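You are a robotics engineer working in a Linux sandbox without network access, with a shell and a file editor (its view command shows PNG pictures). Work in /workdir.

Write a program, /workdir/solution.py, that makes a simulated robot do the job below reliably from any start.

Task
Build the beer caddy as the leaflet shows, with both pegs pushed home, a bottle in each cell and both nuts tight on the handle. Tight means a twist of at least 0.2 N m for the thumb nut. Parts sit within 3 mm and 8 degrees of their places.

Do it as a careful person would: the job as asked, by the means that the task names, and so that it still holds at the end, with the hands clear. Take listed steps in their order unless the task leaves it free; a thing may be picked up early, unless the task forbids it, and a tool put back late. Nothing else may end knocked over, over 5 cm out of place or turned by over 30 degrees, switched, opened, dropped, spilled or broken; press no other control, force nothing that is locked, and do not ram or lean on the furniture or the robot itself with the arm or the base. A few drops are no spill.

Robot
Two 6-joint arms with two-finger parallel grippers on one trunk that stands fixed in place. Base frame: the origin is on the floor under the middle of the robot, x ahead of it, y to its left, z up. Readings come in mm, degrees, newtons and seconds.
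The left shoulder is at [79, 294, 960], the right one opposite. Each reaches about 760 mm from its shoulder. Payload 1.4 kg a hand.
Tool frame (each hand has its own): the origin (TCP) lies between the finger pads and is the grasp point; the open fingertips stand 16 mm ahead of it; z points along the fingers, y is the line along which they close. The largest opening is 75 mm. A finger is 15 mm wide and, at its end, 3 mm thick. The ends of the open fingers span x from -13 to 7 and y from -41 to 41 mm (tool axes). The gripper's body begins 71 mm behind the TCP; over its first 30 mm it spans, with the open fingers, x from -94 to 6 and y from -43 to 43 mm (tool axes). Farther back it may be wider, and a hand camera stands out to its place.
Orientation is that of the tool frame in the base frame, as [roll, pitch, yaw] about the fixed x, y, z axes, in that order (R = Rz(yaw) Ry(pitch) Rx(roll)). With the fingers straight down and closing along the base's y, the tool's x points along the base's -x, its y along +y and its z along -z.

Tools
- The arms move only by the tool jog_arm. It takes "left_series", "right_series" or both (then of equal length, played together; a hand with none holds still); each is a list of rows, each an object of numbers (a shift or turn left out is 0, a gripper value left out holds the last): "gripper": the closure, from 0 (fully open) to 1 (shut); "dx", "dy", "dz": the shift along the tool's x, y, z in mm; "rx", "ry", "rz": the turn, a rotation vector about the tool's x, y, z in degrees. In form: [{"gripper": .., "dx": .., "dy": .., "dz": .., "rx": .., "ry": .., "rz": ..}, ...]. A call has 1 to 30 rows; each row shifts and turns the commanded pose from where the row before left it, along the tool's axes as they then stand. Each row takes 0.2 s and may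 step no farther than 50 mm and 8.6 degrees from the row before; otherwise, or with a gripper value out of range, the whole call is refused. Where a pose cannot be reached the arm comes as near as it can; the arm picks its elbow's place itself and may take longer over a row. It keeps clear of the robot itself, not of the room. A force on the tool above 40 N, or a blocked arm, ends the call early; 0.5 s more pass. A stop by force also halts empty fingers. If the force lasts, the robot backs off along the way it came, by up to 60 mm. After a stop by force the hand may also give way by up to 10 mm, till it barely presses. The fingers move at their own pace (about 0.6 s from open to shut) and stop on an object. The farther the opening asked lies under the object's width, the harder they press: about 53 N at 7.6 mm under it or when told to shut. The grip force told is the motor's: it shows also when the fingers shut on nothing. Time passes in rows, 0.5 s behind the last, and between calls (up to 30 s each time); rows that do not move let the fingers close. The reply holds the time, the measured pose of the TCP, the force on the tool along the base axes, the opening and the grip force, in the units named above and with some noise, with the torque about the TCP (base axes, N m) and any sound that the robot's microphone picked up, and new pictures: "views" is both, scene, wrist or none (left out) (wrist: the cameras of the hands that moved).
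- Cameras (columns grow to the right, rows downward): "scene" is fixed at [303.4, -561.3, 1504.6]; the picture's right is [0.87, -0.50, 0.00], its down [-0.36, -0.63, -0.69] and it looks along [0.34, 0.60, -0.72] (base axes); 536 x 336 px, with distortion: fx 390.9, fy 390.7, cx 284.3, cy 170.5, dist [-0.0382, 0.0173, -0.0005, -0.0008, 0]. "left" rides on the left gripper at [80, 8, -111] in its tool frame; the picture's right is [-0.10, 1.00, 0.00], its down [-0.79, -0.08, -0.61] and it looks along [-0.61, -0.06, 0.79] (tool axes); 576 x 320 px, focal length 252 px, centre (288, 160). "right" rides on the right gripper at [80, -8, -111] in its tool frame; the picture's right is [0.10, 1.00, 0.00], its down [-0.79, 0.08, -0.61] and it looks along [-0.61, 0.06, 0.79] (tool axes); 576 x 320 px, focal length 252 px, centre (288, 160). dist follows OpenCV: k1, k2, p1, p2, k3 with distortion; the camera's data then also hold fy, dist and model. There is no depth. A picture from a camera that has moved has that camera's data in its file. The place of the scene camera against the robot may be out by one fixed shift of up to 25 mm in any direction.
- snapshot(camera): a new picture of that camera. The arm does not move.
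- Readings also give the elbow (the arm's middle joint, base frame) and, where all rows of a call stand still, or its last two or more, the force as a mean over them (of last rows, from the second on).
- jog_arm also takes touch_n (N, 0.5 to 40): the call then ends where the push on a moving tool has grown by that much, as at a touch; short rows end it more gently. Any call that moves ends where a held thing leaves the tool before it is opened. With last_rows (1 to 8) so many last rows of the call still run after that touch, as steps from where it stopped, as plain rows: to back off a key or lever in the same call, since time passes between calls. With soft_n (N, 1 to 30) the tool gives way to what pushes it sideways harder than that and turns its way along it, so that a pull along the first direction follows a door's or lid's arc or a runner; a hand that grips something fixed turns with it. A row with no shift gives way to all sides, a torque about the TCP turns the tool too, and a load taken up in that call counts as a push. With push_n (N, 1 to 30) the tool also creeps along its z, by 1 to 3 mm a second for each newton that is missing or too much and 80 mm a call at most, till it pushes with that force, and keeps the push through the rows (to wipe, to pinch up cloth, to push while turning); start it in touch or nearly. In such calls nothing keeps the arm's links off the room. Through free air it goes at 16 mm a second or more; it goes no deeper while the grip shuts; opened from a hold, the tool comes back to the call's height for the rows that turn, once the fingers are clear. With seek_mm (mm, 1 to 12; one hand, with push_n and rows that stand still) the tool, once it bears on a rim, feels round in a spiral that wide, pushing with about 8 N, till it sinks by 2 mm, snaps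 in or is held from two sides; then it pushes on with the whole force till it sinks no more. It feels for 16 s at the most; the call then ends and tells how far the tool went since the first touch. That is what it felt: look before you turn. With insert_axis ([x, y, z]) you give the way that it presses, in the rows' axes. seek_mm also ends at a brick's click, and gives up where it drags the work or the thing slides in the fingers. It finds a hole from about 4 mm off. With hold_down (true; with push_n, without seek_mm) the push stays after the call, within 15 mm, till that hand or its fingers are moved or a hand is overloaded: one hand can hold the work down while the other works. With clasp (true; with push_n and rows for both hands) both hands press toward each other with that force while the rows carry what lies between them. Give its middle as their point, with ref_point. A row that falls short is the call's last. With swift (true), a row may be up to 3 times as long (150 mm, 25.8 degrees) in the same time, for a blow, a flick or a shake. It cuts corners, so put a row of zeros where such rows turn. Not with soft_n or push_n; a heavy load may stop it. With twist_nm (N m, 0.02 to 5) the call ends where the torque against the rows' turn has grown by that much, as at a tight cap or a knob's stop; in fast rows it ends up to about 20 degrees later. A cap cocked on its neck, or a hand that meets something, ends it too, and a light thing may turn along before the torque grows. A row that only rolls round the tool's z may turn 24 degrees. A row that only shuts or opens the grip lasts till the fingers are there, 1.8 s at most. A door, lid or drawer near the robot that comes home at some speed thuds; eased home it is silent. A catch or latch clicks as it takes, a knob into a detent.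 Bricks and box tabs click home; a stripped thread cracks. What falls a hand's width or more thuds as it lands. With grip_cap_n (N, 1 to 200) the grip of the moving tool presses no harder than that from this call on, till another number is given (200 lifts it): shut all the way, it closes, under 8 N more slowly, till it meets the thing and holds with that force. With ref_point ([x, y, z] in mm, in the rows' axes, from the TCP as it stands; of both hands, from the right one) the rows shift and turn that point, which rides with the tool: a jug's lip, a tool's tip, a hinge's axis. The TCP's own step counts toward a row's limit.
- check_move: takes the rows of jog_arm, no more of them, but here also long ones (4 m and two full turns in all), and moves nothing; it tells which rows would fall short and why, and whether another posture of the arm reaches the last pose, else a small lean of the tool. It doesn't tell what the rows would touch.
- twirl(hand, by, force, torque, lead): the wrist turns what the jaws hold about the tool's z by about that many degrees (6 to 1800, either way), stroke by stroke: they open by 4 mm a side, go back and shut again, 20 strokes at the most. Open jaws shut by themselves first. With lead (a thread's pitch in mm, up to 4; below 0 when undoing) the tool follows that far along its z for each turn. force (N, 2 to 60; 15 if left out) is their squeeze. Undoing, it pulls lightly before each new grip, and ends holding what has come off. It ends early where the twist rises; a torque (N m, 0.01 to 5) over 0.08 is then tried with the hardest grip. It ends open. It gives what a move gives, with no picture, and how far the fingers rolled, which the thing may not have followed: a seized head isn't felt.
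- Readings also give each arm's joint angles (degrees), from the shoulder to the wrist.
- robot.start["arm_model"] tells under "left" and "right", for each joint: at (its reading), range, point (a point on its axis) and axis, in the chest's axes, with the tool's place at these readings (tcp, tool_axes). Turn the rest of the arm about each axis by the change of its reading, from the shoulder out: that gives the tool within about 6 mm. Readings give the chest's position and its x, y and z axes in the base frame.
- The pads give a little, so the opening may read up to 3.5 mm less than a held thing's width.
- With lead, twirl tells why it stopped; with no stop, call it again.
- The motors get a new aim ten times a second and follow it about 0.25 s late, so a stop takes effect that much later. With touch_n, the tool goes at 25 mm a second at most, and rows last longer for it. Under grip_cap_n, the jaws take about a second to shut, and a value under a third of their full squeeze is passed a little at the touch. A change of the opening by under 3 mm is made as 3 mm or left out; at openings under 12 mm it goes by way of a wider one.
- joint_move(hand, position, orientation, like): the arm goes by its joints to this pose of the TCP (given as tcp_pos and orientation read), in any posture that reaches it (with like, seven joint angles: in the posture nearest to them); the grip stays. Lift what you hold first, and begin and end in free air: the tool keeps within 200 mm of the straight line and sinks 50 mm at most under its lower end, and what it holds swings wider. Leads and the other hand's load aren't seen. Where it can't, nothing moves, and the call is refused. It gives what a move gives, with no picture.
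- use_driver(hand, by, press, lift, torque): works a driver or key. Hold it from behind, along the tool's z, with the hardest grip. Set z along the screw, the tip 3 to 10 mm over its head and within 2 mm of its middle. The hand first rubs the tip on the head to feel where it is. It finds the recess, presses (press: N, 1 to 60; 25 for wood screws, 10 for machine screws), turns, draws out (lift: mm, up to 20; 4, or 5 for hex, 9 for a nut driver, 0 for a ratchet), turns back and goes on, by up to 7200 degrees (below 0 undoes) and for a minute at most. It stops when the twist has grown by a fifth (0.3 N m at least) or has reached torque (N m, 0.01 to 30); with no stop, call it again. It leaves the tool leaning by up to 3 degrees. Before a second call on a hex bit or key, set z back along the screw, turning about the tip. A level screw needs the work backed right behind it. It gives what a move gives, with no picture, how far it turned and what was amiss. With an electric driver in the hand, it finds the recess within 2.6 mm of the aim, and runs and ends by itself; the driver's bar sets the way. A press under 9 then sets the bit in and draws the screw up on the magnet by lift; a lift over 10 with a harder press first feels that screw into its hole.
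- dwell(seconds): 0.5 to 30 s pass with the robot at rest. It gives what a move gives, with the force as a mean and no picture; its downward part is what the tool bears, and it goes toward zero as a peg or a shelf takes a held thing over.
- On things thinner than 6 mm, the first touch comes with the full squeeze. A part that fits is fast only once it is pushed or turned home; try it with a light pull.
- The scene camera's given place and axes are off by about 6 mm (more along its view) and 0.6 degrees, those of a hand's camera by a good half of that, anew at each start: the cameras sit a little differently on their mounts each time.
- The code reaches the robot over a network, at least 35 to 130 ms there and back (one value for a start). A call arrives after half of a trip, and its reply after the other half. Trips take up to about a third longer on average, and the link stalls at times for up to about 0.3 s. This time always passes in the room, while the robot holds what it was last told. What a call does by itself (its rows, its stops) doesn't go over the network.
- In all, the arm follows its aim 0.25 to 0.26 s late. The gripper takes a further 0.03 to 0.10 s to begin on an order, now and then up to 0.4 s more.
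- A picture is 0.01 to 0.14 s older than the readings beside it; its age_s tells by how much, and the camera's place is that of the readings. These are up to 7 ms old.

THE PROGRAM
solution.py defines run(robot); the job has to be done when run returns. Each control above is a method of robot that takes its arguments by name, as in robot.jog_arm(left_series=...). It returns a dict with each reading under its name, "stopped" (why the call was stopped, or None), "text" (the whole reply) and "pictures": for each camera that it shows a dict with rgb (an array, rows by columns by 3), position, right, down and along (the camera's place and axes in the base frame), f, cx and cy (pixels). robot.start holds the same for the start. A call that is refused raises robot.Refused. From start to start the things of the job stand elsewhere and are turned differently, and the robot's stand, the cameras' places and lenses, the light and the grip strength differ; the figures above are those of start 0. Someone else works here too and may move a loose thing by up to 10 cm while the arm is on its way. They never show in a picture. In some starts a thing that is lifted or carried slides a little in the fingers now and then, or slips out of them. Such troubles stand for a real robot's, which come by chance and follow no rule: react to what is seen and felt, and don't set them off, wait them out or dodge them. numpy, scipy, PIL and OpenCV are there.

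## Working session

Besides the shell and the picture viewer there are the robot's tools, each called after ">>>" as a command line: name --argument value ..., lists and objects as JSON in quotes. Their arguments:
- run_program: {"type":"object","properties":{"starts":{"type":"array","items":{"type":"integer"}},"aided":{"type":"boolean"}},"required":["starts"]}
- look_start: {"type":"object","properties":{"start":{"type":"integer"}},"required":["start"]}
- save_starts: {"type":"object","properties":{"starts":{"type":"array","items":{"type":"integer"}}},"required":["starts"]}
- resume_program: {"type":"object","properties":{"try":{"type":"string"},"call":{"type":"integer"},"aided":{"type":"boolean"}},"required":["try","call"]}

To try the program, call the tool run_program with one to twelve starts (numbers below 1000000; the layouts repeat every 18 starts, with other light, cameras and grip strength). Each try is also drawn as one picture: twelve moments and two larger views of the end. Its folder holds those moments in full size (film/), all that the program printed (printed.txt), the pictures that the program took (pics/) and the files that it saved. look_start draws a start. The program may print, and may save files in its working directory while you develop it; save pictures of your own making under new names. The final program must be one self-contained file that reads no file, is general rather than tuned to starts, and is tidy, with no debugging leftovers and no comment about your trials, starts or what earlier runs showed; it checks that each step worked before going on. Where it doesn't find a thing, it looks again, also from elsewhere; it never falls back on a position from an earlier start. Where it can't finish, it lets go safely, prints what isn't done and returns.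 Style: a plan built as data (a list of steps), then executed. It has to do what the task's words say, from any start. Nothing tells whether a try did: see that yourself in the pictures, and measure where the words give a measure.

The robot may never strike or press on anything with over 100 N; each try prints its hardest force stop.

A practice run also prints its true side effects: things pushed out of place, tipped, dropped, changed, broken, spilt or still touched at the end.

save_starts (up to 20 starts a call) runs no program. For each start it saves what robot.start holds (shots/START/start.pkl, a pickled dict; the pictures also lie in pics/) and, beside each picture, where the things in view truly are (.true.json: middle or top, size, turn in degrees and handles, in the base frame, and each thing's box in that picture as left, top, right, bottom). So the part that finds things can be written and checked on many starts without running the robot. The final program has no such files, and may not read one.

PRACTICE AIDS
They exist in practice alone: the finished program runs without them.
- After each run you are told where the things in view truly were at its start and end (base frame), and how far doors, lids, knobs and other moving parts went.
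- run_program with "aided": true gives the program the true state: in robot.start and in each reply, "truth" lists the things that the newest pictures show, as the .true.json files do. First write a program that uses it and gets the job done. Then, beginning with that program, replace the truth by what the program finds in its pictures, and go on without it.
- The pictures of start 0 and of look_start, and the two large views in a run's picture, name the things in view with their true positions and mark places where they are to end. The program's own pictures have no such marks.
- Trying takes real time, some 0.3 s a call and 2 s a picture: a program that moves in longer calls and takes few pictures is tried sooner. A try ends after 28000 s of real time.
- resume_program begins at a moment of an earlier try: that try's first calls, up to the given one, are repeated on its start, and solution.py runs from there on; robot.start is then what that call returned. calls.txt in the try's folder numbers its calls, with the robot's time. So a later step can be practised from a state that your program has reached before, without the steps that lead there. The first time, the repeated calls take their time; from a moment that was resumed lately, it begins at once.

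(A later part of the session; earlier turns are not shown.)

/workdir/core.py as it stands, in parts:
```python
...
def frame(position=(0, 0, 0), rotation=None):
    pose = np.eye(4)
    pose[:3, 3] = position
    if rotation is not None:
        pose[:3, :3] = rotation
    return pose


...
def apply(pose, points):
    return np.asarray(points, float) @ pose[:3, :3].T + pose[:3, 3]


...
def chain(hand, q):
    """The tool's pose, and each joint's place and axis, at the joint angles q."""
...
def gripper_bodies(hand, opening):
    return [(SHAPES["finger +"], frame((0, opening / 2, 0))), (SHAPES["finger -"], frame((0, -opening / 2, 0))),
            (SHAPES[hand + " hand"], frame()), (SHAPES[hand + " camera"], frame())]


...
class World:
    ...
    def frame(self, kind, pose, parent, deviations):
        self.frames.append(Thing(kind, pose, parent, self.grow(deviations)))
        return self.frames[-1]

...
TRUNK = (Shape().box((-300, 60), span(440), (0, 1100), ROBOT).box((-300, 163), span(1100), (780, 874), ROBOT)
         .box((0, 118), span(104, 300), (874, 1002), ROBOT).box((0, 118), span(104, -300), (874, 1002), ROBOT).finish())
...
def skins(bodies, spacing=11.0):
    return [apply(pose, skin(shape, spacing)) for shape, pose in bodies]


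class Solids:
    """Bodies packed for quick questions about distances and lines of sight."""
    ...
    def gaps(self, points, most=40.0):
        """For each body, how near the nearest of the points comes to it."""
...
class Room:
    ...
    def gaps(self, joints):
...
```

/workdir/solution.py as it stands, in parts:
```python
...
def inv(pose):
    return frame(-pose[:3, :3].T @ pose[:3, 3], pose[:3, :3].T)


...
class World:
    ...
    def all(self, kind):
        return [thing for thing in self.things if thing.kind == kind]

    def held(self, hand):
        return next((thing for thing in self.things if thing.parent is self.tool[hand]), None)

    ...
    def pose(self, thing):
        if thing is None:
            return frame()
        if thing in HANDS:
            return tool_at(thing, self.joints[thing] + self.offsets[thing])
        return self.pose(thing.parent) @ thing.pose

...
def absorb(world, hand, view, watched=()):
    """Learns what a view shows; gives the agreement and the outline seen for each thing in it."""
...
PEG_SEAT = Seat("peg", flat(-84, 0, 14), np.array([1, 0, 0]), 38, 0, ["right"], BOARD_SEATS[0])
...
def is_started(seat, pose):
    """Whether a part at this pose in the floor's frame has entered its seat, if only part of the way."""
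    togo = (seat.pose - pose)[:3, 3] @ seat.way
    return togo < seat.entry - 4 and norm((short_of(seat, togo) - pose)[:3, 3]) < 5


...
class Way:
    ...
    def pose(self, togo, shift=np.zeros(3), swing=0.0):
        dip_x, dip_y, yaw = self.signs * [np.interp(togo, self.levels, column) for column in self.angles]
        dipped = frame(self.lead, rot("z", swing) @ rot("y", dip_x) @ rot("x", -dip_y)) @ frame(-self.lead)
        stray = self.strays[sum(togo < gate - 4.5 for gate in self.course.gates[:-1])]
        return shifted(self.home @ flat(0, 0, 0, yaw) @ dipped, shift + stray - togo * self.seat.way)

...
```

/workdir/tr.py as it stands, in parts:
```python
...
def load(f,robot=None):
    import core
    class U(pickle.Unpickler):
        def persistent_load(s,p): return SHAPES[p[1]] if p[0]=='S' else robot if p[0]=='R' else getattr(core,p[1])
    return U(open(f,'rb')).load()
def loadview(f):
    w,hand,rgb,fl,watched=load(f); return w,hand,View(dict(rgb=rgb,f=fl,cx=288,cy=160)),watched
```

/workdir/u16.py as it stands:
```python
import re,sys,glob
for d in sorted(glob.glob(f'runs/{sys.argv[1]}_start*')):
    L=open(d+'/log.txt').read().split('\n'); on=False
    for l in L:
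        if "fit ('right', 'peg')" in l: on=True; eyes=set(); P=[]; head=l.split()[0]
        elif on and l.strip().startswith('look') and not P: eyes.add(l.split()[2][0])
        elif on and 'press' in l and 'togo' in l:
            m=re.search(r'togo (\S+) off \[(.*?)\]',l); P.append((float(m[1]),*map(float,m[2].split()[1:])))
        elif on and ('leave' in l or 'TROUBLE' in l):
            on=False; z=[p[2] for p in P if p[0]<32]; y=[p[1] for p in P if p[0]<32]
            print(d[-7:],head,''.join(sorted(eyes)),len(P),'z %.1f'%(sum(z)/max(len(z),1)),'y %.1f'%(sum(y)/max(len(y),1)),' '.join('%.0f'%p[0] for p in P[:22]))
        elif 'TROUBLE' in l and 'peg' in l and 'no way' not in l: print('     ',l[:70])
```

```bash
cd /workdir && cat > u30.py <<'EOF'
from tr import *
w,hand,view,watched=loadview(f'runs/040_start31/w0380.pkl')
p=w.held('right'); fl=w.all('floor')[0]
P=inv(w.pose(fl))@w.pose(p); print(P.round(2),is_started(PEG_SEAT,P))
absorb(w,hand,view,watched)
P=inv(w.pose(fl))@w.pose(p); print(P.round(2),is_started(PEG_SEAT,P))
EOF
python u30.py; grep -n "is_started" solution.py; sed -n 1,211p src/p3_sight.py | sed -n 120,211p
```

```text
[[  1.     0.    -0.01 -90.52]
 [ -0.     1.     0.02   0.56]
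 [  0.01  -0.02   1.    13.43]
 [  0.     0.     0.     1.  ]] True
[[  1.     0.01   0.   -90.57]
 [ -0.01   1.     0.03   0.03]
 [ -0.    -0.03   1.     7.4 ]
 [  0.     0.     0.     1.  ]] False
1654:def is_started(seat, pose):
2082:        started = seat and is_started(seat, thing.pose)
2369:        if not is_started(seat, self.on_floor(thing)):
2376:            if not is_started(seat, self.on_floor(thing)):
2390:            if not seat or not is_started(seat._replace(entry=seat.entry + 14), self.on_floor(thing)):
2444:            if is_started(seat, thing.pose):  # the fingers will square it as they shut
        contrast = (material[:, 0] != material[:, 1]) | (material[:, 3] != material[:, 4])
        shown &= self.outer | ~contrast
        self.weight = self.length / 5 * np.where(self.outer, 1.0, 0.5) * np.where(crowded, 0.4, 1.0)
        self.weight *= np.where(self.point[:, 2] < BENCH_Z + 2.5, 0.3, 1.0)  # edges on the bench lie in shadow
        self.keep(shown)

    def measure(self, reach):
        """Finds the colour steps across each point, as far out as reach (pixels)."""
        steps = np.arange(-reach - 3, reach + 3.01, self.STEP)
        along = self.across[:, ::-1] * [-1, 1]
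        line = self.pixel[:, None] + steps[:, None] * self.across[:, None]
        colour = sum(cv2.remap(self.view.light, (line + t * along[:, None]).astype(np.float32), None,
                               cv2.INTER_LINEAR, borderMode=cv2.BORDER_REPLICATE)
                     for t in (-1.8, -0.6, 0.6, 1.8)) / 4
        slope = np.linalg.norm(colour[:, 2:] - colour[:, :-2], axis=2)[:, 4:-4]
        before, middle, after = slope[:, :-2], slope[:, 1:-1], slope[:, 2:]
        peak = (middle > before) & (middle >= after)
        fine = 0.5 * (before - after) / np.minimum(before - 2 * middle + after, -1e-9)
        self.place = steps[6:-6] + self.STEP * np.clip(fine, -0.5, 0.5)
        logs = np.log(colour + 0.006) / 2.2
        change = logs[:, 10:-2] - logs[:, 2:-10]
        hue = np.stack([change[..., 0] - change[..., 2], change[..., 1] - change[..., 0]], axis=2)
        due = HUES[self.sides[:, 1]] - HUES[self.sides[:, 0]]
        size = (due ** 2).sum(1)
        share = (hue * due[:, None]).sum(2) / np.maximum(size, 0.01)[:, None]
        known = ((size > 0.15) & (self.sides != UNKNOWN).all(1) & (self.sides != HOLE).all(1))[:, None]
        darker = (np.isin(self.sides, (HOLE, ROBOT, GLASS)).astype(float) @ [1, -1])[:, None] * change.mean(2)
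        paler = ((self.sides == PALE).astype(float) @ [-1, 1])[:, None] * change.mean(2) * (self.sides == GREY).any(1)[:, None]
        fits = np.maximum(share / 0.25, np.maximum(darker, paler) / 0.6)
        fits = np.where(known, np.clip(fits, 0.05, 1), np.where(darker < 0, 0.15, 1))
        strength = middle / (colour[:, 6:-6].mean(2) + 0.009) / 2.2
        self.merit = peak * fits * strength ** 2 / (strength ** 2 + 0.063 ** 2)
        self.merit *= (middle / np.maximum(cv2.dilate(middle, np.ones((1, 11))), 1e-9)) ** 0.35
        self.merit *= self.view.holds(line[:, 6:-6], 1)

    def nearest(self, chosen, expected, width):
        """For the chosen points: the likeliest step near the expected place, and its worth."""
        worth = self.merit[chosen] * np.exp(-0.5 * ((self.place[chosen] - expected[:, None]) / width) ** 2)
        best = (np.arange(len(worth)), worth.argmax(1))
        return self.place[chosen][best], worth[best]

    def field(self, chosen, width):
        """The best step's worth for each place across the chosen points."""
        merit = self.merit[chosen]
        field = merit.copy()
        for k in range(1, min(int(5 * width) + 1, merit.shape[1])):
            fade = np.exp(-0.5 * (k * self.STEP / width) ** 2)
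            field[:, k:] = np.maximum(field[:, k:], fade * merit[:, :-k])
            field[:, :-k] = np.maximum(field[:, :-k], fade * merit[:, k:])
        return np.pad(field, ((0, 0), (1, 1))).astype(np.float32)

    def search(self, chosen, start, effect, random):
        """The best-fitting error, in standard deviations; effect gives its pixels per point."""
        if len(chosen) > 350:
            some = random.choice(len(chosen), 350, replace=False)
            chosen, start, effect = chosen[some], start[some], effect[some]
        _, sizes, ways = np.linalg.svd(effect / np.sqrt(len(chosen)), full_matrices=False)
        ways, sizes = ways[sizes > 0.3], sizes[sizes > 0.3]
        if not len(sizes) or sizes[0] < 0.8:
            return np.zeros(effect.shape[1])
        moves = (ways @ effect.T / self.STEP).astype(np.float32)
        weight = self.weight[chosen].astype(np.float32)
        scale = min(weight.sum(), 40.0) / weight.sum()
        tries = random.normal(size=(4000, len(sizes))) * random.uniform(0.4, 1.6, (4000, 1))
        widths = [w for w in (6.0, 4.0, 2.8, 2.0, 1.4, 1.0, 0.8) if w <= max(0.5 * sizes[0], 1.4)]
        for width in widths:
            field = self.field(chosen, width)
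            middle = (start / self.STEP + field.shape[1] / 2).astype(np.float32)
            for _ in range(2):
                index = np.clip(tries.astype(np.float32) @ moves + middle, 0, field.shape[1] - 1).astype(int)
                score = scale * (field[np.arange(len(chosen)), index] @ weight) - 0.25 * (tries ** 2).sum(1)
                best = tries[np.argsort(-score)[:30]]
                jitter = np.minimum(0.6 * width / sizes, 0.6) * random.uniform(0.1, 1, (900, 1))
                tries = np.vstack([best, np.repeat(best, 30, 0) + jitter * random.normal(size=(900, len(sizes)))])
        return best[0] @ ways

    def settle(self, chosen, start, effect, error, widths=(1.6, 1.2, 0.9, 0.7, 0.7)):
        """Refines an error by least squares; also gives each point's weight."""
        _, line = np.unique(self.body[chosen] * 1000 + self.label[chosen], return_inverse=True)
        for width in widths:
            found, worth = self.nearest(chosen, start + effect @ error, width)
            weight = self.weight[chosen] * worth
            weight = weight / (0.12 + 0.03 * np.bincount(line, weight)[line])
            weighted = effect.T * weight
            error = np.linalg.solve(np.eye(len(error)) + weighted @ effect, weighted @ (found - start))
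        return error, weight

    def agreement(self, chosen, expected):
        """The share of the chosen points' outline that the picture shows where it is expected."""
        weight = self.weight[chosen] * np.where(self.outer[chosen], 1.0, 0.3)
        width = np.where((self.sides[chosen] == BRASS).any(1, keepdims=True), 1.5, 0.9)  # brass glares
        return float(self.nearest(chosen, expected, width)[1] @ weight / max(weight.sum(), 1e-6))
```

```bash
cd /workdir && cat src/p4_world.py; sed -n 175,292p src/p6_planning.py
```

```text
# ---------------------------------------------------------------- what is known, and how well

FLEX = np.array([1.3, 1.3, 1.3, 0.25, 0.25, 0.25])
EXACT = np.zeros(6)


def spread(x, y=None, z=0.1, tilt=0.1, yaw=0.1):
    return np.array([x, x if y is None else y, z, tilt, tilt, yaw])


def carried(jacobian, lever):
    """The errors of a frame's origin, taken to a point that is fixed to the frame."""
    return np.vstack([jacobian[:3] + np.radians(np.cross(jacobian[3:].T, lever)).T, jacobian[3:]])


def camera_mount(hand):
    place = np.array([80.0, 8.0 * side_of(hand), -111.5])
    along = unit([0, 0, -7.9] - place)
    right = unit(np.cross(along, UP))
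    return frame(place, np.c_[right, np.cross(along, right), along])


class Thing:
    """A body or frame; its pose is kept relative to its parent (a thing, a hand's name or None)."""

    misses = 0  # views in a row that have not shown it where it should be
    found_from = None  # the camera's place when it was found, until a view from elsewhere has borne that out
    seat = None  # its place on the caddy, once it has been put there
    berth = None  # while it is held: the parent, pose and seat of the rack or seat that it came from or goes to

    def __init__(self, kind, pose, parent, slot):
        self.kind, self.pose, self.parent, self.slot = kind, pose, parent, slot

    @property
    def shape(self):
        return SHAPES[self.kind]


class World:
    """A Kalman filter over the arms' hidden errors and the poses of all things."""

    def __init__(self):
        self.cov = np.zeros((0, 0))
        self.random = np.random.default_rng(1)
        self.frames, self.things = [], []
        self.bench = None
        self.margin = 4.0  # mm that a hand at work keeps from other things
        self.joints, self.opening, self.offsets, self.offset_slot = {}, {}, {}, {}
        self.flex, self.tool, self.camera, self.fingers = {}, {}, {}, {}
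        for hand in HANDS:
            self.offsets[hand], self.offset_slot[hand] = np.zeros(6), self.grow([1.2, 1.5, 1.5, 2, 2, 2])
            self.flex[hand] = self.frame("flex", frame(), hand, FLEX)
            self.tool[hand] = self.frame("tool", frame(), self.flex[hand], spread(2.5, z=2.5, tilt=1.5, yaw=1.5))
            self.camera[hand] = self.frame("camera", camera_mount(hand), self.tool[hand],
                                           spread(2.8, z=3.2, tilt=0.35, yaw=0.35))
            self.fingers[hand] = [self.frame(kind, frame(), self.tool[hand], EXACT) for kind in ("finger +", "finger -")]

    def grow(self, deviations):
        self.cov = np.pad(self.cov, (0, 6))
        self.cov[-6:, -6:] = np.diag(np.square(deviations))
        return slice(len(self.cov) - 6, len(self.cov))

    def frame(self, kind, pose, parent, deviations):
        self.frames.append(Thing(kind, pose, parent, self.grow(deviations)))
        return self.frames[-1]

    def add(self, kind, pose, deviations, parent=None):
        self.things.append(self.frame(kind, pose, parent, deviations))
        return self.things[-1]

    def all(self, kind):
        return [thing for thing in self.things if thing.kind == kind]

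    def held(self, hand):
        return next((thing for thing in self.things if thing.parent is self.tool[hand]), None)

    def snapshot(self):
        return (self.cov.copy(), dict(self.offsets), list(self.things), [(f, f.pose) for f in self.frames])

    def restore(self, snapshot):
        cov, offsets, things, frames = snapshot
        self.cov, self.offsets, self.things = cov.copy(), dict(offsets), list(things)
        self.frames = [thing for thing, _ in frames]
        for thing, pose in frames:
            thing.pose = pose

    def pose(self, thing):
        if thing is None:
            return frame()
        if thing in HANDS:
            return tool_at(thing, self.joints[thing] + self.offsets[thing])
        return self.pose(thing.parent) @ thing.pose

    def locate(self, thing):
        """A thing's pose in the base frame, and how the state's errors shift and turn it."""
        jacobian = np.zeros((6, len(self.cov)))
        if thing is None:
            return frame(), jacobian
        if thing in HANDS:
            tool, places, axes = chain(thing, self.joints[thing] + self.offsets[thing])
            jacobian[:, self.offset_slot[thing]] = np.c_[np.radians(np.cross(axes, tool[:3, 3] - places)), axes].T
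            return tool, jacobian
        parent, jacobian = self.locate(thing.parent)
        jacobian = carried(jacobian, parent[:3, :3] @ thing.pose[:3, 3])
        jacobian[:3, thing.slot.start:thing.slot.start + 3] += parent[:3, :3]
        jacobian[3:, thing.slot.start + 3:thing.slot.stop] += parent[:3, :3]
        return parent @ thing.pose, jacobian

    def relative(self, thing, base):
        """How the state's errors move a thing against another one, along the base frame's axes."""
        (pose, own), (there, common) = self.locate(thing), self.locate(base)
        return own - carried(common, pose[:3, 3] - there[:3, 3])

    def doubt(self, thing, base, point):
        """Covariance of a thing's shift at a point, and of its turn, against another thing."""
        jacobian = carried(self.relative(thing, base), point - self.pose(thing)[:3, 3])
        return jacobian @ self.cov @ jacobian.T

    def correct(self, error):
        for hand in HANDS:
            self.offsets[hand] = self.offsets[hand] + error[self.offset_slot[hand]]
        for thing in self.frames:
            step = error[thing.slot]
            thing.pose = frame(thing.pose[:3, 3] + step[:3], from_rotvec(step[3:]) @ thing.pose[:3, :3])

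    def loosen(self, thing, deviations, about=None):
        """Adds doubt to a thing's pose, in the given frame or else along the base's axes."""
        origin = self.pose(thing)[:3, 3]
        about = frame(origin) if about is None else about
        root = carried(np.kron(np.eye(2), about[:3, :3]) * deviations, origin - about[:3, 3])
        root = np.kron(np.eye(2), self.pose(thing.parent)[:3, :3].T) @ root
        self.cov[thing.slot, thing.slot] += root @ root.T

    def tie(self, thing, jacobian):
        """Makes a thing's error follow from the state's errors as the jacobian tells."""
        rows = jacobian @ self.cov
        self.cov[thing.slot], self.cov[:, thing.slot] = rows, rows.T
        self.cov[thing.slot, thing.slot] = rows @ jacobian.T

    def attach(self, thing, parent):
        """From now on the thing moves with this parent."""
        jacobian, there = self.relative(thing, parent), self.pose(parent)
        thing.pose, thing.parent = inv(there) @ self.pose(thing), parent
        self.tie(thing, np.kron(np.eye(2), there[:3, :3].T) @ jacobian)

    def put(self, thing, parent, pose, deviations):
        """Forgets what was known of a thing; its doubt is given along the parent's axes."""
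        thing.pose, thing.parent, thing.misses = pose, parent, 0
        self.cov[thing.slot], self.cov[:, thing.slot] = 0, 0
        self.cov[thing.slot, thing.slot] = np.diag(np.square(deviations))

    def read(self, reply):
        """Takes in the arms' readings; the further an arm went, the less is known of its flex."""
        for hand in HANDS:
            turn = Rotation.from_euler("xyz", reply[hand + "_orientation"], degrees=True).as_matrix()
            joints = joints_for(hand, frame(reply[hand + "_tcp_pos"], turn))
            kept = np.exp(-norm(joints - self.joints.get(hand, joints)) / 90)
            self.joints[hand], self.opening[hand] = joints, reply[hand + "_gripper_width"]
            flex = self.flex[hand]
            flex.pose = between(frame(), flex.pose, kept)
            self.cov[flex.slot] *= kept
            self.cov[:, flex.slot] *= kept
            self.cov[flex.slot, flex.slot] += np.diag((1 - kept ** 2) * FLEX ** 2)
            for finger, way in zip(self.fingers[hand], (1, -1)):
                self.put(finger, self.tool[hand], frame((0, way * self.opening[hand] / 2, 0)), spread(0.15, 0.3, 0.15))

    def tool_for(self, hand, joints):
        """Where the tool truly is when the joints read so."""
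        return tool_at(hand, joints + self.offsets[hand]) @ self.flex[hand].pose @ self.tool[hand].pose

    def joints_to(self, hand, tool):
        return joints_for(hand, tool @ inv(self.flex[hand].pose @ self.tool[hand].pose)) - self.offsets[hand]

    def arm_bodies(self, hand, joints, opening):
        """An arm as (shape, pose) bodies: two fingers, the hand, its camera and the links."""
        tool = self.tool_for(hand, joints)
        bodies = [(shape, tool @ pose) for shape, pose in gripper_bodies(hand, opening)]
        _, places, axes = chain(hand, joints + self.offsets[hand])
        return bodies + [(SHAPES[kind], link_frame(start, end, axes[1]))
                         for start, end, kind in zip(places[1:4], places[2:5], ("link", "link", "wrist"))]

    def bodies(self, viewer):
        """All that a hand's camera may see, as things and as (shape, pose) bodies."""
        things = self.things + self.fingers["left"] + self.fingers["right"]
        bodies = [(thing.shape, self.pose(thing)) for thing in things]
        bodies.append((SHAPES[viewer + " hand"], self.pose(self.tool[viewer])))
        hand = other(viewer)
        return things, bodies + self.arm_bodies(hand, self.joints[hand], self.opening[hand])[2:]

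    def fit(self, hand, view, group, least=0.45):
        """Matches a group of things to a view and learns from those that agree with it.

        Gives, for each thing in view, the agreement and the amount of outline that it rests on."""
        relative = np.vstack([self.relative(thing, self.camera[hand]) for thing in group])
        values, ways = np.linalg.eigh(relative @ self.cov @ relative.T)
        ways, sizes = ways[:, values > 1e-5], np.sqrt(values[values > 1e-5])
        gain, root = self.cov @ relative.T @ (ways / sizes), (ways * sizes).reshape(len(group), 6, -1)
        before, error = self.snapshot(), np.zeros(len(sizes))
        for turn in range(3):
            things, bodies = self.bodies(hand)
            numbers = [things.index(thing) for thing in group]
            edges = Edges(view, self.pose(self.camera[hand]), bodies, numbers)
            if edges.weight.sum() < 2:
                self.restore(before)
                return {}
            effect = np.zeros((len(edges.body), len(sizes)))
            for number, block in zip(numbers, root):
                own = edges.body == number
                lever = edges.point[own] - bodies[number][1][:3, 3]
                effect[own] = np.c_[edges.pull[own], np.radians(np.cross(lever, edges.pull[own]))] @ block
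            chosen, start = np.arange(len(effect)), -effect @ error
            reach = np.clip(3 * np.percentile(np.linalg.norm(effect, axis=1), 85), 4, 45)
            edges.measure(int(reach if turn == 0 else min(reach, 7)))
            if turn == 0:
                error = edges.search(chosen, start, effect, self.random)
            error, _ = edges.settle(chosen, start, effect, error)
            expected = start + effect @ error
            self.restore(before)
            if np.percentile(np.abs(expected), 90) < 1.5 or turn == 2:
                break
            self.correct(gain @ error)
        scores, trusted = {}, np.zeros(len(effect), bool)
        for thing, number in zip(group, numbers):
            own = edges.body == number
            if edges.weight[own].sum() >= 2:
                scores[thing] = edges.agreement(own, expected[own]), float(edges.weight[own].sum())
                trusted |= own & (scores[thing][0] >= least)
        if trusted.any():
            effect = effect[trusted]
            error, weight = edges.settle(chosen[trusted], start[trusted], effect, error, (0.9, 0.7))
            left = np.linalg.inv(np.eye(len(error)) + (effect.T * weight) @ effect)
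            self.correct(gain @ error)
            self.cov -= gain @ (np.eye(len(error)) - left) @ gain.T
            self.cov = (self.cov + self.cov.T) / 2
        return scores
                if spare < 0 or tilt(joints) > most_tilt:
                    return max(share - 20 / length, 0.0)
                share += (spare + 6) / length
            return 1.0

        most_tilt = max(tilt(start), tilt(goal)) + 25
        if reach(start, goal) == 1:
            return [start, goal]
        trees, random = ([[start]], [[goal]]), self.world.random
        for turn in range(turns):
            aim = self.detour(start, goal, turn)
            branches = []
            for tree in trees[::1 if turn % 2 else -1]:
                branch = min(tree, key=lambda way: norm((way[-1] - aim) * LEVERS))
                share = reach(branch[-1], aim)
                aim = branch[-1] + share * (aim - branch[-1])
                branches.append(branch + [aim])
                if share > 0:
                    tree.append(branches[-1])
            if share == 1:
                first, second = branches[::1 if turn % 2 else -1]
                return shortened(first + second[-2::-1], reach, random)
        return None

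    def detour(self, start, goal, turn):
        """Joint angles to try a way through: mostly higher than the straight stretch, wider each turn."""
        random = self.world.random
        tool = between(tool_at(self.hand, start), tool_at(self.hand, goal), np.clip(random.uniform(-0.3, 1.3), 0, 1))
        size = random.uniform(0.2, 1) * min(1 + turn / 60, 3)
        shift = size * (random.normal(size=3) * 45 + 70 * UP)
        tool = frame(tool[:3, 3] + shift, from_rotvec(size * random.normal(size=3) * [5, 5, 12]) @ tool[:3, :3])
        return np.clip(joints_for(self.hand, tool), JOINT_LOW + [3, 3, 26, 3, 8, 3], JOINT_HIGH - [3, 3, 3, 3, 8, 3])


def shortened(way, reach, random):
    for _ in range(4):
        corners = [way[0]]
        for here, after in zip(way[1:], way[2:]):
            corners += [here] * bool(reach(corners[-1], after) < 1)
        way = corners + way[-1:]
        if len(way) <= 3:
            break
        i = random.integers(len(way) - 3)
        middle = (way[i + 1] + way[i + 2]) / 2
        if reach(way[i], middle) == 1 and reach(middle, way[i + 3]) == 1:
            way[i + 1:i + 3] = [middle]
    return way


class Outlook:
    """Chooses from where a hand's camera is to look."""

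    def __init__(self, world, hand, **room):
        self.world, self.hand, self.room = world, hand, Room(world, hand, **room)
        self.mount, self.solids = world.camera[hand].pose, Solids(Room(world, hand).bodies + [(TRUNK, frame())])
        self.screen = Solids([(shape, inv(self.mount) @ pose) for shape, pose in self.room.gripper[:3] + self.room.load])

    def shown(self, camera, points):
        local = apply(inv(camera), points)
        shown = (np.abs(local[:, :2]) < local[:, 2:] * [1.05, 0.57]).all(1) & (local[:, 2] > 50)
        shown[shown] = self.screen.in_sight(np.zeros(3), local[shown])
        shown[shown] = self.solids.in_sight(camera[:3, 3], points[shown])
        return shown

    def telling(self, camera, thing, point):
        """The information that a picture would give on a thing's shift and turn at a point."""
        pose = self.world.pose(thing)
        places, tangents, labels = thing.shape.edge_points(apply(inv(pose), camera[:3, 3]))
        places, tangents = apply(pose, places), tangents @ pose[:3, :3].T
        shown = self.shown(camera, places)
        rays, labels = places[shown] - camera[:3, 3], labels[shown]
        pull = np.cross(unit(rays), tangents[shown]) * 252 / (rays @ camera[:3, 2:3])
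        effect = np.c_[pull, np.radians(np.cross(places[shown] - point, pull))]
        weight = thing.shape.spacing / 10 / (0.12 + 0.015 * np.bincount(labels, minlength=1)[labels])
        return (effect.T * weight) @ effect + np.eye(6) * 1e-3

    def choose(self, point, cost, farthest=420):
        """Joint angles from which the camera faces a point, in the order of their cost."""
        world, random, found = self.world, self.world.random, []

        def judge(sight):
            azimuth, elevation, distance, across, down, roll = sight
            line = rot("z", azimuth) @ rot("y", elevation)
            turn = line @ rot("y", 90) @ rot("z", 90 + roll) @ rot("y", across) @ rot("x", down)
            camera = frame(point - distance * line[:, 0], turn)
            joints = world.joints_to(self.hand, camera @ inv(self.mount))
            if joint_room(joints) > 4 and distance > 110 and self.room.clearance(joints) > 24:
                way = norm((joints - world.joints[self.hand]) * LEVERS)
                found.append((cost(camera) + way / 4000, tuple(sight), joints))

        for _ in range(4000):
            if len(found) < 50:
                judge(random.uniform([-120, 5, 130, -38, -22, -40], [120, 85, farthest, 38, 22, 40]))
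        for _ in range(70 * bool(found)):
            best = sorted(found, key=lambda entry: entry[0])[random.integers(min(3, len(found)))]
            judge(best[1] + random.normal(size=6) * [8, 6, 20, 8, 6, 10])
        return [joints for *_, joints in sorted(found, key=lambda entry: entry[0])]

    def on_pair(self, thing, bases, point, weights):
        """Views that tell most on how a thing's point stands to the others; weights tell what matters."""
        known = np.linalg.inv(self.world.doubt(thing, bases[0], point) + np.eye(6) * 1e-4)

        def cost(camera):
            noise = np.linalg.inv(self.telling(camera, thing, point))
            noise += np.linalg.inv(sum(self.telling(camera, base, point) for base in bases))
            ray = point - camera[:3, 3]
            noise[:3, :3] += (ray @ ray * np.eye(3) + 30 * np.outer(ray, ray)) * 0.0005 ** 2
            return np.log(np.diag(np.linalg.inv(known + np.linalg.inv(noise))) @ np.square(weights)) / 2

        return self.choose(point, cost)

    def on_points(self, points, weights):
        """Views that show most of some points, and from near."""
        def cost(camera):
            nearness = np.minimum(330 / np.linalg.norm(points - camera[:3, 3], axis=1), 1) ** 2
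            return -np.log((weights * nearness) @ self.shown(camera, points) + 1e-3)

        return self.choose(points[self.world.random.choice(len(points), p=weights / weights.sum())], cost)
```

```bash
cd /workdir && grep -l "robot's body" runs/0[34]*/log.txt; cat > u31.py <<'EOF'
from tr import *
import sys
calls=pickle.load(open(f'runs/{sys.argv[1]}/calls.pkl','rb')); T=Solids([(TRUNK,frame())]); h=sys.argv[2]
def cl(q):
    tool,places,axes=chain(h,q); parts=skins(gripper_bodies(h,30))
    links=np.vstack([np.linspace(places[2],places[3],7),places[4],(places[3]+places[4])/2])
    return [round(float(T.gaps(apply(tool,p),90.)[0])) for p in parts],round(float(T.gaps(links,135.)[0])),places[2].round(),places[3].round(),places[4].round(),tool[:3,3].round()
for c in calls:
    if int(sys.argv[3])<=c['n']<=int(sys.argv[4]) and h in c['aims']:
        print(c['n'],len(c['aims'][h]),'before',c['before'][h].round(),'after',c['after'][h].round(),cl(c['after'][h]))
        for q in c['aims'][h][::max(1,len(c['aims'][h])//6)]: print('      ',q.round(),cl(q))
EOF
python u31.py 040_start20 right 376 380; grep -E "^(379|38[0-9]|39[5-9])" runs/040_start20/calls.txt | cut -c1-260
```

```text
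runs/032_start5/log.txt
runs/034_start12/log.txt
runs/039_start25/log.txt
runs/039_start32/log.txt
runs/039_start33/log.txt
runs/039_start39/log.txt
runs/040_start20/log.txt
runs/040_start23/log.txt
runs/040_start32/log.txt
378 25 before [11. 59. 69. 64. 60. 68.] after [ 49.  23. 117.  49.  78.  72.] ([23, 10, 22, 54], 103, array([ 142., -207., 1203.]), array([ 276.,  -54., 1055.]), array([269., -62., 982.]), array([189., -39., 831.]))
       [ 9. 56. 71. 66. 60. 66.] ([90, 90, 90, 90], 135, array([ 295., -261., 1108.]), array([ 524., -223., 1009.]), array([ 508., -226.,  937.]), array([ 444., -117.,  820.]))
       [ 5. 47. 77. 76. 62. 60.] ([90, 90, 90, 90], 135, array([ 271., -281., 1141.]), array([ 507., -259., 1054.]), array([ 482., -261.,  985.]), array([ 408., -155.,  872.]))
       [15. 27. 90. 79. 66. 59.] ([90, 90, 90, 90], 135, array([ 195., -263., 1195.]), array([ 431., -199., 1135.]), array([ 411., -204., 1064.]), array([ 325., -121.,  941.]))
       [ 28.   1. 108.  84.  71.  58.] ([90, 81, 76, 81], 116, array([  83., -287., 1224.]), array([ 304., -168., 1200.]), array([ 290., -176., 1128.]), array([ 198., -124.,  992.]))
       [ 33.  -5. 114.  83.  73.  59.] ([90, 67, 64, 42], 112, array([  57., -302., 1223.]), array([ 267., -163., 1201.]), array([ 255., -171., 1129.]), array([ 166., -129.,  988.]))
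       [ 44.  14. 116.  60.  77.  68.] ([26, 12, 63, 62], 97, array([ 122., -241., 1216.]), array([ 285.,  -84., 1104.]), array([ 276.,  -93., 1031.]), array([192., -65., 884.]))
       [ 49.  24. 117.  48.  78.  72.] ([23, 9, 18, 54], 101, array([ 144., -204., 1201.]), array([ 277.,  -52., 1050.]), array([269., -60., 977.]), array([188., -39., 826.]))
379 790.0 s snapshot
380 793.9 s jog_arm
381 794.0 s snapshot
382 797.3 s jog_arm
383 798.1 s joint_move
384 799.0 s joint_move
385 800.0 s jog_arm
386 800.8 s joint_move
387 801.6 s joint_move
388 802.5 s jog_arm
389 803.3 s joint_move
395 807.2 s snapshot
396 808.2 s jog_arm
397 809.0 s joint_move
398 809.9 s joint_move
399 810.0 s snapshot
```

```bash
cd /workdir && sed -n 1,130p src/p5_finding.py; python u16.py 040 | cut -c1-200 | head -50
```

```text
# ---------------------------------------------------------------- finding and following things

# What is looked for: its colour, how many there are, the turns to try, and its members as
# (kind, x, y, z, yaw). The parts that stand in racks are looked for together with their racks.
Sought = namedtuple("Sought", "material count yaws members")
SOUGHT = [
    Sought(GREEN, 1, range(-9, 10, 3), [
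        ("slat rack", 0, 0, 0, 0), ("slat", -52, 0, 4, -90), ("slat", 0, 0, 4, -90),
        ("forked divider", 52, 0, 4, -90), ("board rack", 183, 20, 0, 0),
        ("end board", 183, -12, 4, 90), ("end board", 183, 52, 4, -90)]),
    Sought(PALE, 1, range(0, 180, 9), [("floor", 0, 0, 0, 0)]),
    Sought(BROWN, 1, range(-15, 16, 5), [("divider stand", 0, 0, 0, 0), ("notched divider", 0, 0, 4, 0)]),
    Sought(BRASS, 4, [0], [("bottle", 0, 0, 0, 0)]),
    Sought(BROWN, 1, range(0, 180, 6), [("handle", 0, 0, 0, 0)]),
    Sought(BROWN, 2, range(0, 360, 15), [("peg", 0, 0, 9, 0)]),
    Sought(BRASS, 2, [0], [("nut", 0, 0, 0, 0)]),
]
RACKS = ("slat rack", "board rack", "divider stand")
WORKTOP = np.array([(-112.0, -660.0), (385.0, 225.0)])  # corners, from the slat rack's middle
AHEAD = flat(390, 290, BENCH_Z)  # until that rack is found: puts the worktop squarely before the robot
ON_BENCH = spread(1, z=0.04, tilt=0.03, yaw=0.7)  # how a thing slides on the bench
SLID = np.array([1.5, 0.02, 1.5, 0.05, 2.0, 0.05])  # how it slides between the fingers, along the tool's axes


def soft(values, width):
    return 0.5 + 0.5 * np.tanh(values / (2 * width))


def colour_maps(view, free):
    """For each material, how well each pixel's colour suits it, judged against the grey bench."""
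    logs = np.log(cv2.GaussianBlur(view.rgb.astype(np.float32), (0, 0), 0.8) + 8)
    hues = np.stack([logs[..., 0] - logs[..., 2], logs[..., 1] - logs[..., 0]], axis=2)
    grey = free & (np.abs(hues[..., 0] - 0.07) < 0.2) & (np.abs(hues[..., 1] + 0.03) < 0.1)
    warm, green = np.moveaxis(hues - (np.median(hues[grey], axis=0) if grey.any() else 0), 2, 0)
    red, wood = -green - 0.39 * warm, soft(warm - 0.2, 0.04)
    glare = soft(logs[..., :2].min(2) - 5.42, 0.03) * soft(warm - 0.02, 0.02)
    greens = cv2.morphologyEx(soft(green - 0.09, 0.02), cv2.MORPH_CLOSE, np.ones((7, 7)))
    return {GREEN: greens,
            PALE: np.maximum(glare, wood * soft(0.03 - red, 0.012) * soft(0.75 - warm, 0.05)),
            BROWN: soft(warm - 0.36, 0.06) * soft(red + 0.003, 0.012) * soft(0.36 - red, 0.02),
            BRASS: np.maximum(glare, wood * soft(-0.04 - red, 0.015))}


def template(sought, random):
    """Points inside the pieces of the sought colour, and a fence of points round them."""
    pieces = [apply(flat(*place), piece.corners) for kind, *place in sought.members
              for piece in SHAPES[kind].solids if piece.material == sought.material]
    inside = np.vstack([random.dirichlet(np.full(len(corners), 1.5 / len(corners)), 48 // len(pieces)) @ corners
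                        for corners in pieces])
    corners = np.vstack(pieces)
    swollen = (corners[:, None, :2] + ring(6.0, 8)).reshape(-1, 2)
    hull = swollen[ConvexHull(swollen).vertices]
    hull = np.vstack([hull, hull[:1]])
    run = np.r_[0, np.cumsum(np.linalg.norm(np.diff(hull, axis=0), axis=1))]
    fence = np.c_[tuple(np.interp(np.arange(24) * run[-1] / 24, run, column) for column in hull.T)]
    return np.vstack([inside, lift(fence, 2, corners[:, 2].min()), lift(fence, 2, corners[:, 2].max())])


def colour_guesses(world, view, camera, sought, colour, hits):
    """Poses on the bench at which the sought thing's colour fills its outline, with scores, best first."""
    points = template(sought, world.random)
    inside = points[:-48]
    middle = inside[np.linalg.norm(inside - inside.mean(0), axis=1).argmin()]
    known = (hits.owner >= 0) & (hits.material == sought.material)
    rows, columns = np.nonzero((colour > 0.6) & ~known)
    rays = view.rays(np.c_[columns, rows]) @ camera[:3, :3].T
    rays = rays[rays[:, 2] < -0.1]
    places = camera[:2, 3] + rays[:, :2] * (BENCH_Z + middle[2] - camera[2, 3]) / rays[:, 2:]
    low, high = ((170, -480), (870, 520)) if world.bench is None else world.bench[:2, 3] + WORKTOP + [(0, 0), (15, 0)]
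    places = np.unique(np.round(places[((places > low) & (places < high)).all(1)] / 3) * 3, axis=0)
    places = world.random.permutation(places)[:30000 // max(len(sought.yaws), 10)]
    to_camera = inv(camera).astype(np.float32)

    def score(places, yaw):
        local = (points - [*middle[:2], 0]) @ (to_camera[:3, :3] @ rot("z", yaw)).T
        seen = (apply(to_camera, lift(places, 2, BENCH_Z))[:, None] + local).astype(np.float32)
        pixels = view.project(seen)
        column, row = np.moveaxis(np.clip(np.rint(pixels), 0, view.size - 1).astype(int), 2, 0)
        hidden = ~view.holds(pixels, 0) | known[row, column]
        hidden |= (hits.owner[row, column] >= 0) & (hits.depth[row, column] < seen[..., 2])
        values = colour[row, column]
        filled = np.where(hidden, 0.3, values)[:, :-48].mean(1)
        fence = np.where(hidden, 0.2, values)[:, -48:].reshape(len(places), 2, 24).min(1).mean(1)
        return filled - 1.5 * fence

    if not len(places):
        return
    scores = np.array([score(places, yaw) for yaw in sought.yaws])
    while scores.max() > 0.4:
        turn, best = np.unravel_index(scores.argmax(), scores.shape)
        near = places[best] + world.random.normal(size=(150, 2)) * 3
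        yaws = [sought.yaws[turn] + step for step in ((-6, -3, 0, 3, 6) if len(sought.yaws) > 1 else (0,))]
        fine = np.array([score(near, yaw) for yaw in yaws])
        step, nearest = np.unravel_index(fine.argmax(), fine.shape)
        yield flat(*near[nearest], BENCH_Z, yaws[step]) @ frame((-middle[0], -middle[1], 0)), fine.max()
        alike = np.abs(wrap(np.array(sought.yaws) - sought.yaws[turn], 180)) < 40
        scores[np.ix_(alike, np.linalg.norm(places - places[best], axis=1) < 30)] = 0


def try_guess(world, hand, view, sought, pose, colour_score):
    """Keeps a guess if the picture shows the edges of such a thing there."""
    before = world.snapshot()
    (kind, *place), *others = sought.members
    group = [world.add(kind, pose @ flat(*place), EXACT)]
    camera, errors = world.locate(world.camera[hand])
    ray = pose[:3, 3] - camera[:3, 3]
    errors = carried(errors, ray)
    errors[:3] -= np.outer(ray / ray[2], errors[2])
    errors[3:5] = 0
    world.tie(group[0], errors)
    world.loosen(group[0], ON_BENCH * [6, 6, 1, 1, 1, 0 if len(sought.yaws) == 1 else 7])
    for kind, *place in others:
        doubt = spread(3, z=0.04, tilt=0.03, yaw=0.5) if kind in RACKS else spread(1, tilt=0.4, yaw=0.4)
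        group.append(world.add(kind, flat(*place), doubt, group[0]))
    scores = np.array([(0, 0), *world.fit(hand, view, group).values()])
    there = world.pose(group[0])[:2, 3]
    crowded = any(thing.parent is None and thing not in group and norm(thing.pose[:2, 3] - there) < 20
                  for thing in world.things)
    agreement, outline = scores.T
    if (crowded or outline.sum() < 5 or (agreement[outline > 25] < 0.4).any()
            or np.average(agreement, weights=outline) < 0.76 - 0.25 * colour_score):
        world.restore(before)
        return False
    if group[0].kind == "slat rack":
        world.bench = world.pose(group[0])
    elif group[0].kind != "floor":
        group[0].found_from = camera[:3, 3]
    return True
start19 [200 lr 5 z -0.3 y -0.5 35 24 13 -0 -1
start19 [325 lr 9 z 1.1 y 0.4 37 36 36 37 30 23 12 0 -0
      TROUBLE 5 Changed('the peg is not seen at its place') lock>add>sits
start19 [441 lr 1 z -0.3 y 1.2 -3
      TROUBLE 5 Changed('the peg sits badly') lock>add
start19 [489 lr 1 z 2.2 y -0.2 -5
      TROUBLE 5 Changed('the other peg is no longer home') lock
start19 [572 lr 5 z 1.0 y -0.1 8 3 2 1 1
      TROUBLE 5 Changed('the other peg is no longer home') lock
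      TROUBLE 5 Changed('the peg is not seen at its place') lock>add>sits
start19 [675 lr 2 z -0.1 y 0.3 -0 -2
      TROUBLE 5 Changed('the peg sits badly') lock>add
start19 [723 lr 1 z 1.1 y -0.3 -2
      TROUBLE 5 Changed('the peg sits badly') lock>add
      TROUBLE 3 Changed('the peg is not where it was') add>fetch>take>grasp>
start20 [135 lr 5 z 0.4 y -1.1 36 28 12 -0 -0
      TROUBLE 5 Changed('the peg is not where it was') lock>add>fetch>park>t
start20 [329 lr 11 z 0.4 y 0.5 38 37 30 20 12 3 2 2 1 -4 -1
      TROUBLE 5 Changed('the peg is not seen at its place') lock>sits
start22 [124 lr 13 z -0.8 y 1.2 38 38 38 34 24 16 4 4 4 4 3 1 1
start22 [297 lr 8 z -1.8 y 0.4 36 27 21 20 19 18 15 16
      TROUBLE in recover NoWay("the right hand can't bring the peg to its pl
      TROUBLE in recover NoWay("the right hand can't bring the peg to its pl
      TROUBLE in recover NoWay("the right hand can't bring the peg to its pl
      TROUBLE in recover NoWay("the right hand can't bring the peg to its pl
      TROUBLE in recover NoWay("the right hand can't bring the peg to its pl
      TROUBLE in recover NoWay("the right hand can't bring the peg to its pl
      TROUBLE in recover NoWay("the right hand can't bring the peg to its pl
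      TROUBLE in recover NoWay("the right hand can't bring the peg to its pl
      TROUBLE in recover NoWay("the right hand can't bring the peg to its pl
      TROUBLE 3 Changed('the peg is not where it was') add>fetch>park>take>g
      TROUBLE 3 Changed('the peg is not where it was') add>fetch>park>take>g
start23 [269 lr 5 z 1.2 y -0.8 32 24 12 -1 -2
start23 [394 lr 6 z 0.9 y 0.4 37 31 21 12 -0 -1
      TROUBLE 5 Changed('the peg is not seen at its place') lock>sits
      TROUBLE 5 Changed('the other peg is no longer home') lock
start23 [513 lr 6 z 0.7 y -0.8 8 4 2 2 -1 -1
      TROUBLE 5 Changed('the peg is not seen at its place') lock>sits
      TROUBLE 5 Changed('the other peg is no longer home') lock
start23 [646 lr 5 z 0.4 y -0.1 33 22 12 -2 -2
      TROUBLE 5 Changed('the other peg is no longer home') lock
start23 [764 lr 2 z -1.3 y -0.5 2 -2
      TROUBLE 5 Changed('the peg is not seen at its place') lock>sits
      TROUBLE 5 Changed('the other peg is no longer home') lock
start23 [865 lr 5 z 0.2 y 0.2 35 27 14 -0 -1
      TROUBLE 5 Changed('the peg is not seen at its place') lock>sits
      TROUBLE 3 Changed('the peg is not where it was') add>fetch>park>take>g
start24 [135 lr 6 z 0.4 y -1.1 36 35 29 18 0 -4
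start24 [272 lr 5 z 0.5 y -0.0 35 25 13 -0 -0
      TROUBLE 5 Changed('the other peg is no longer home') lock
```

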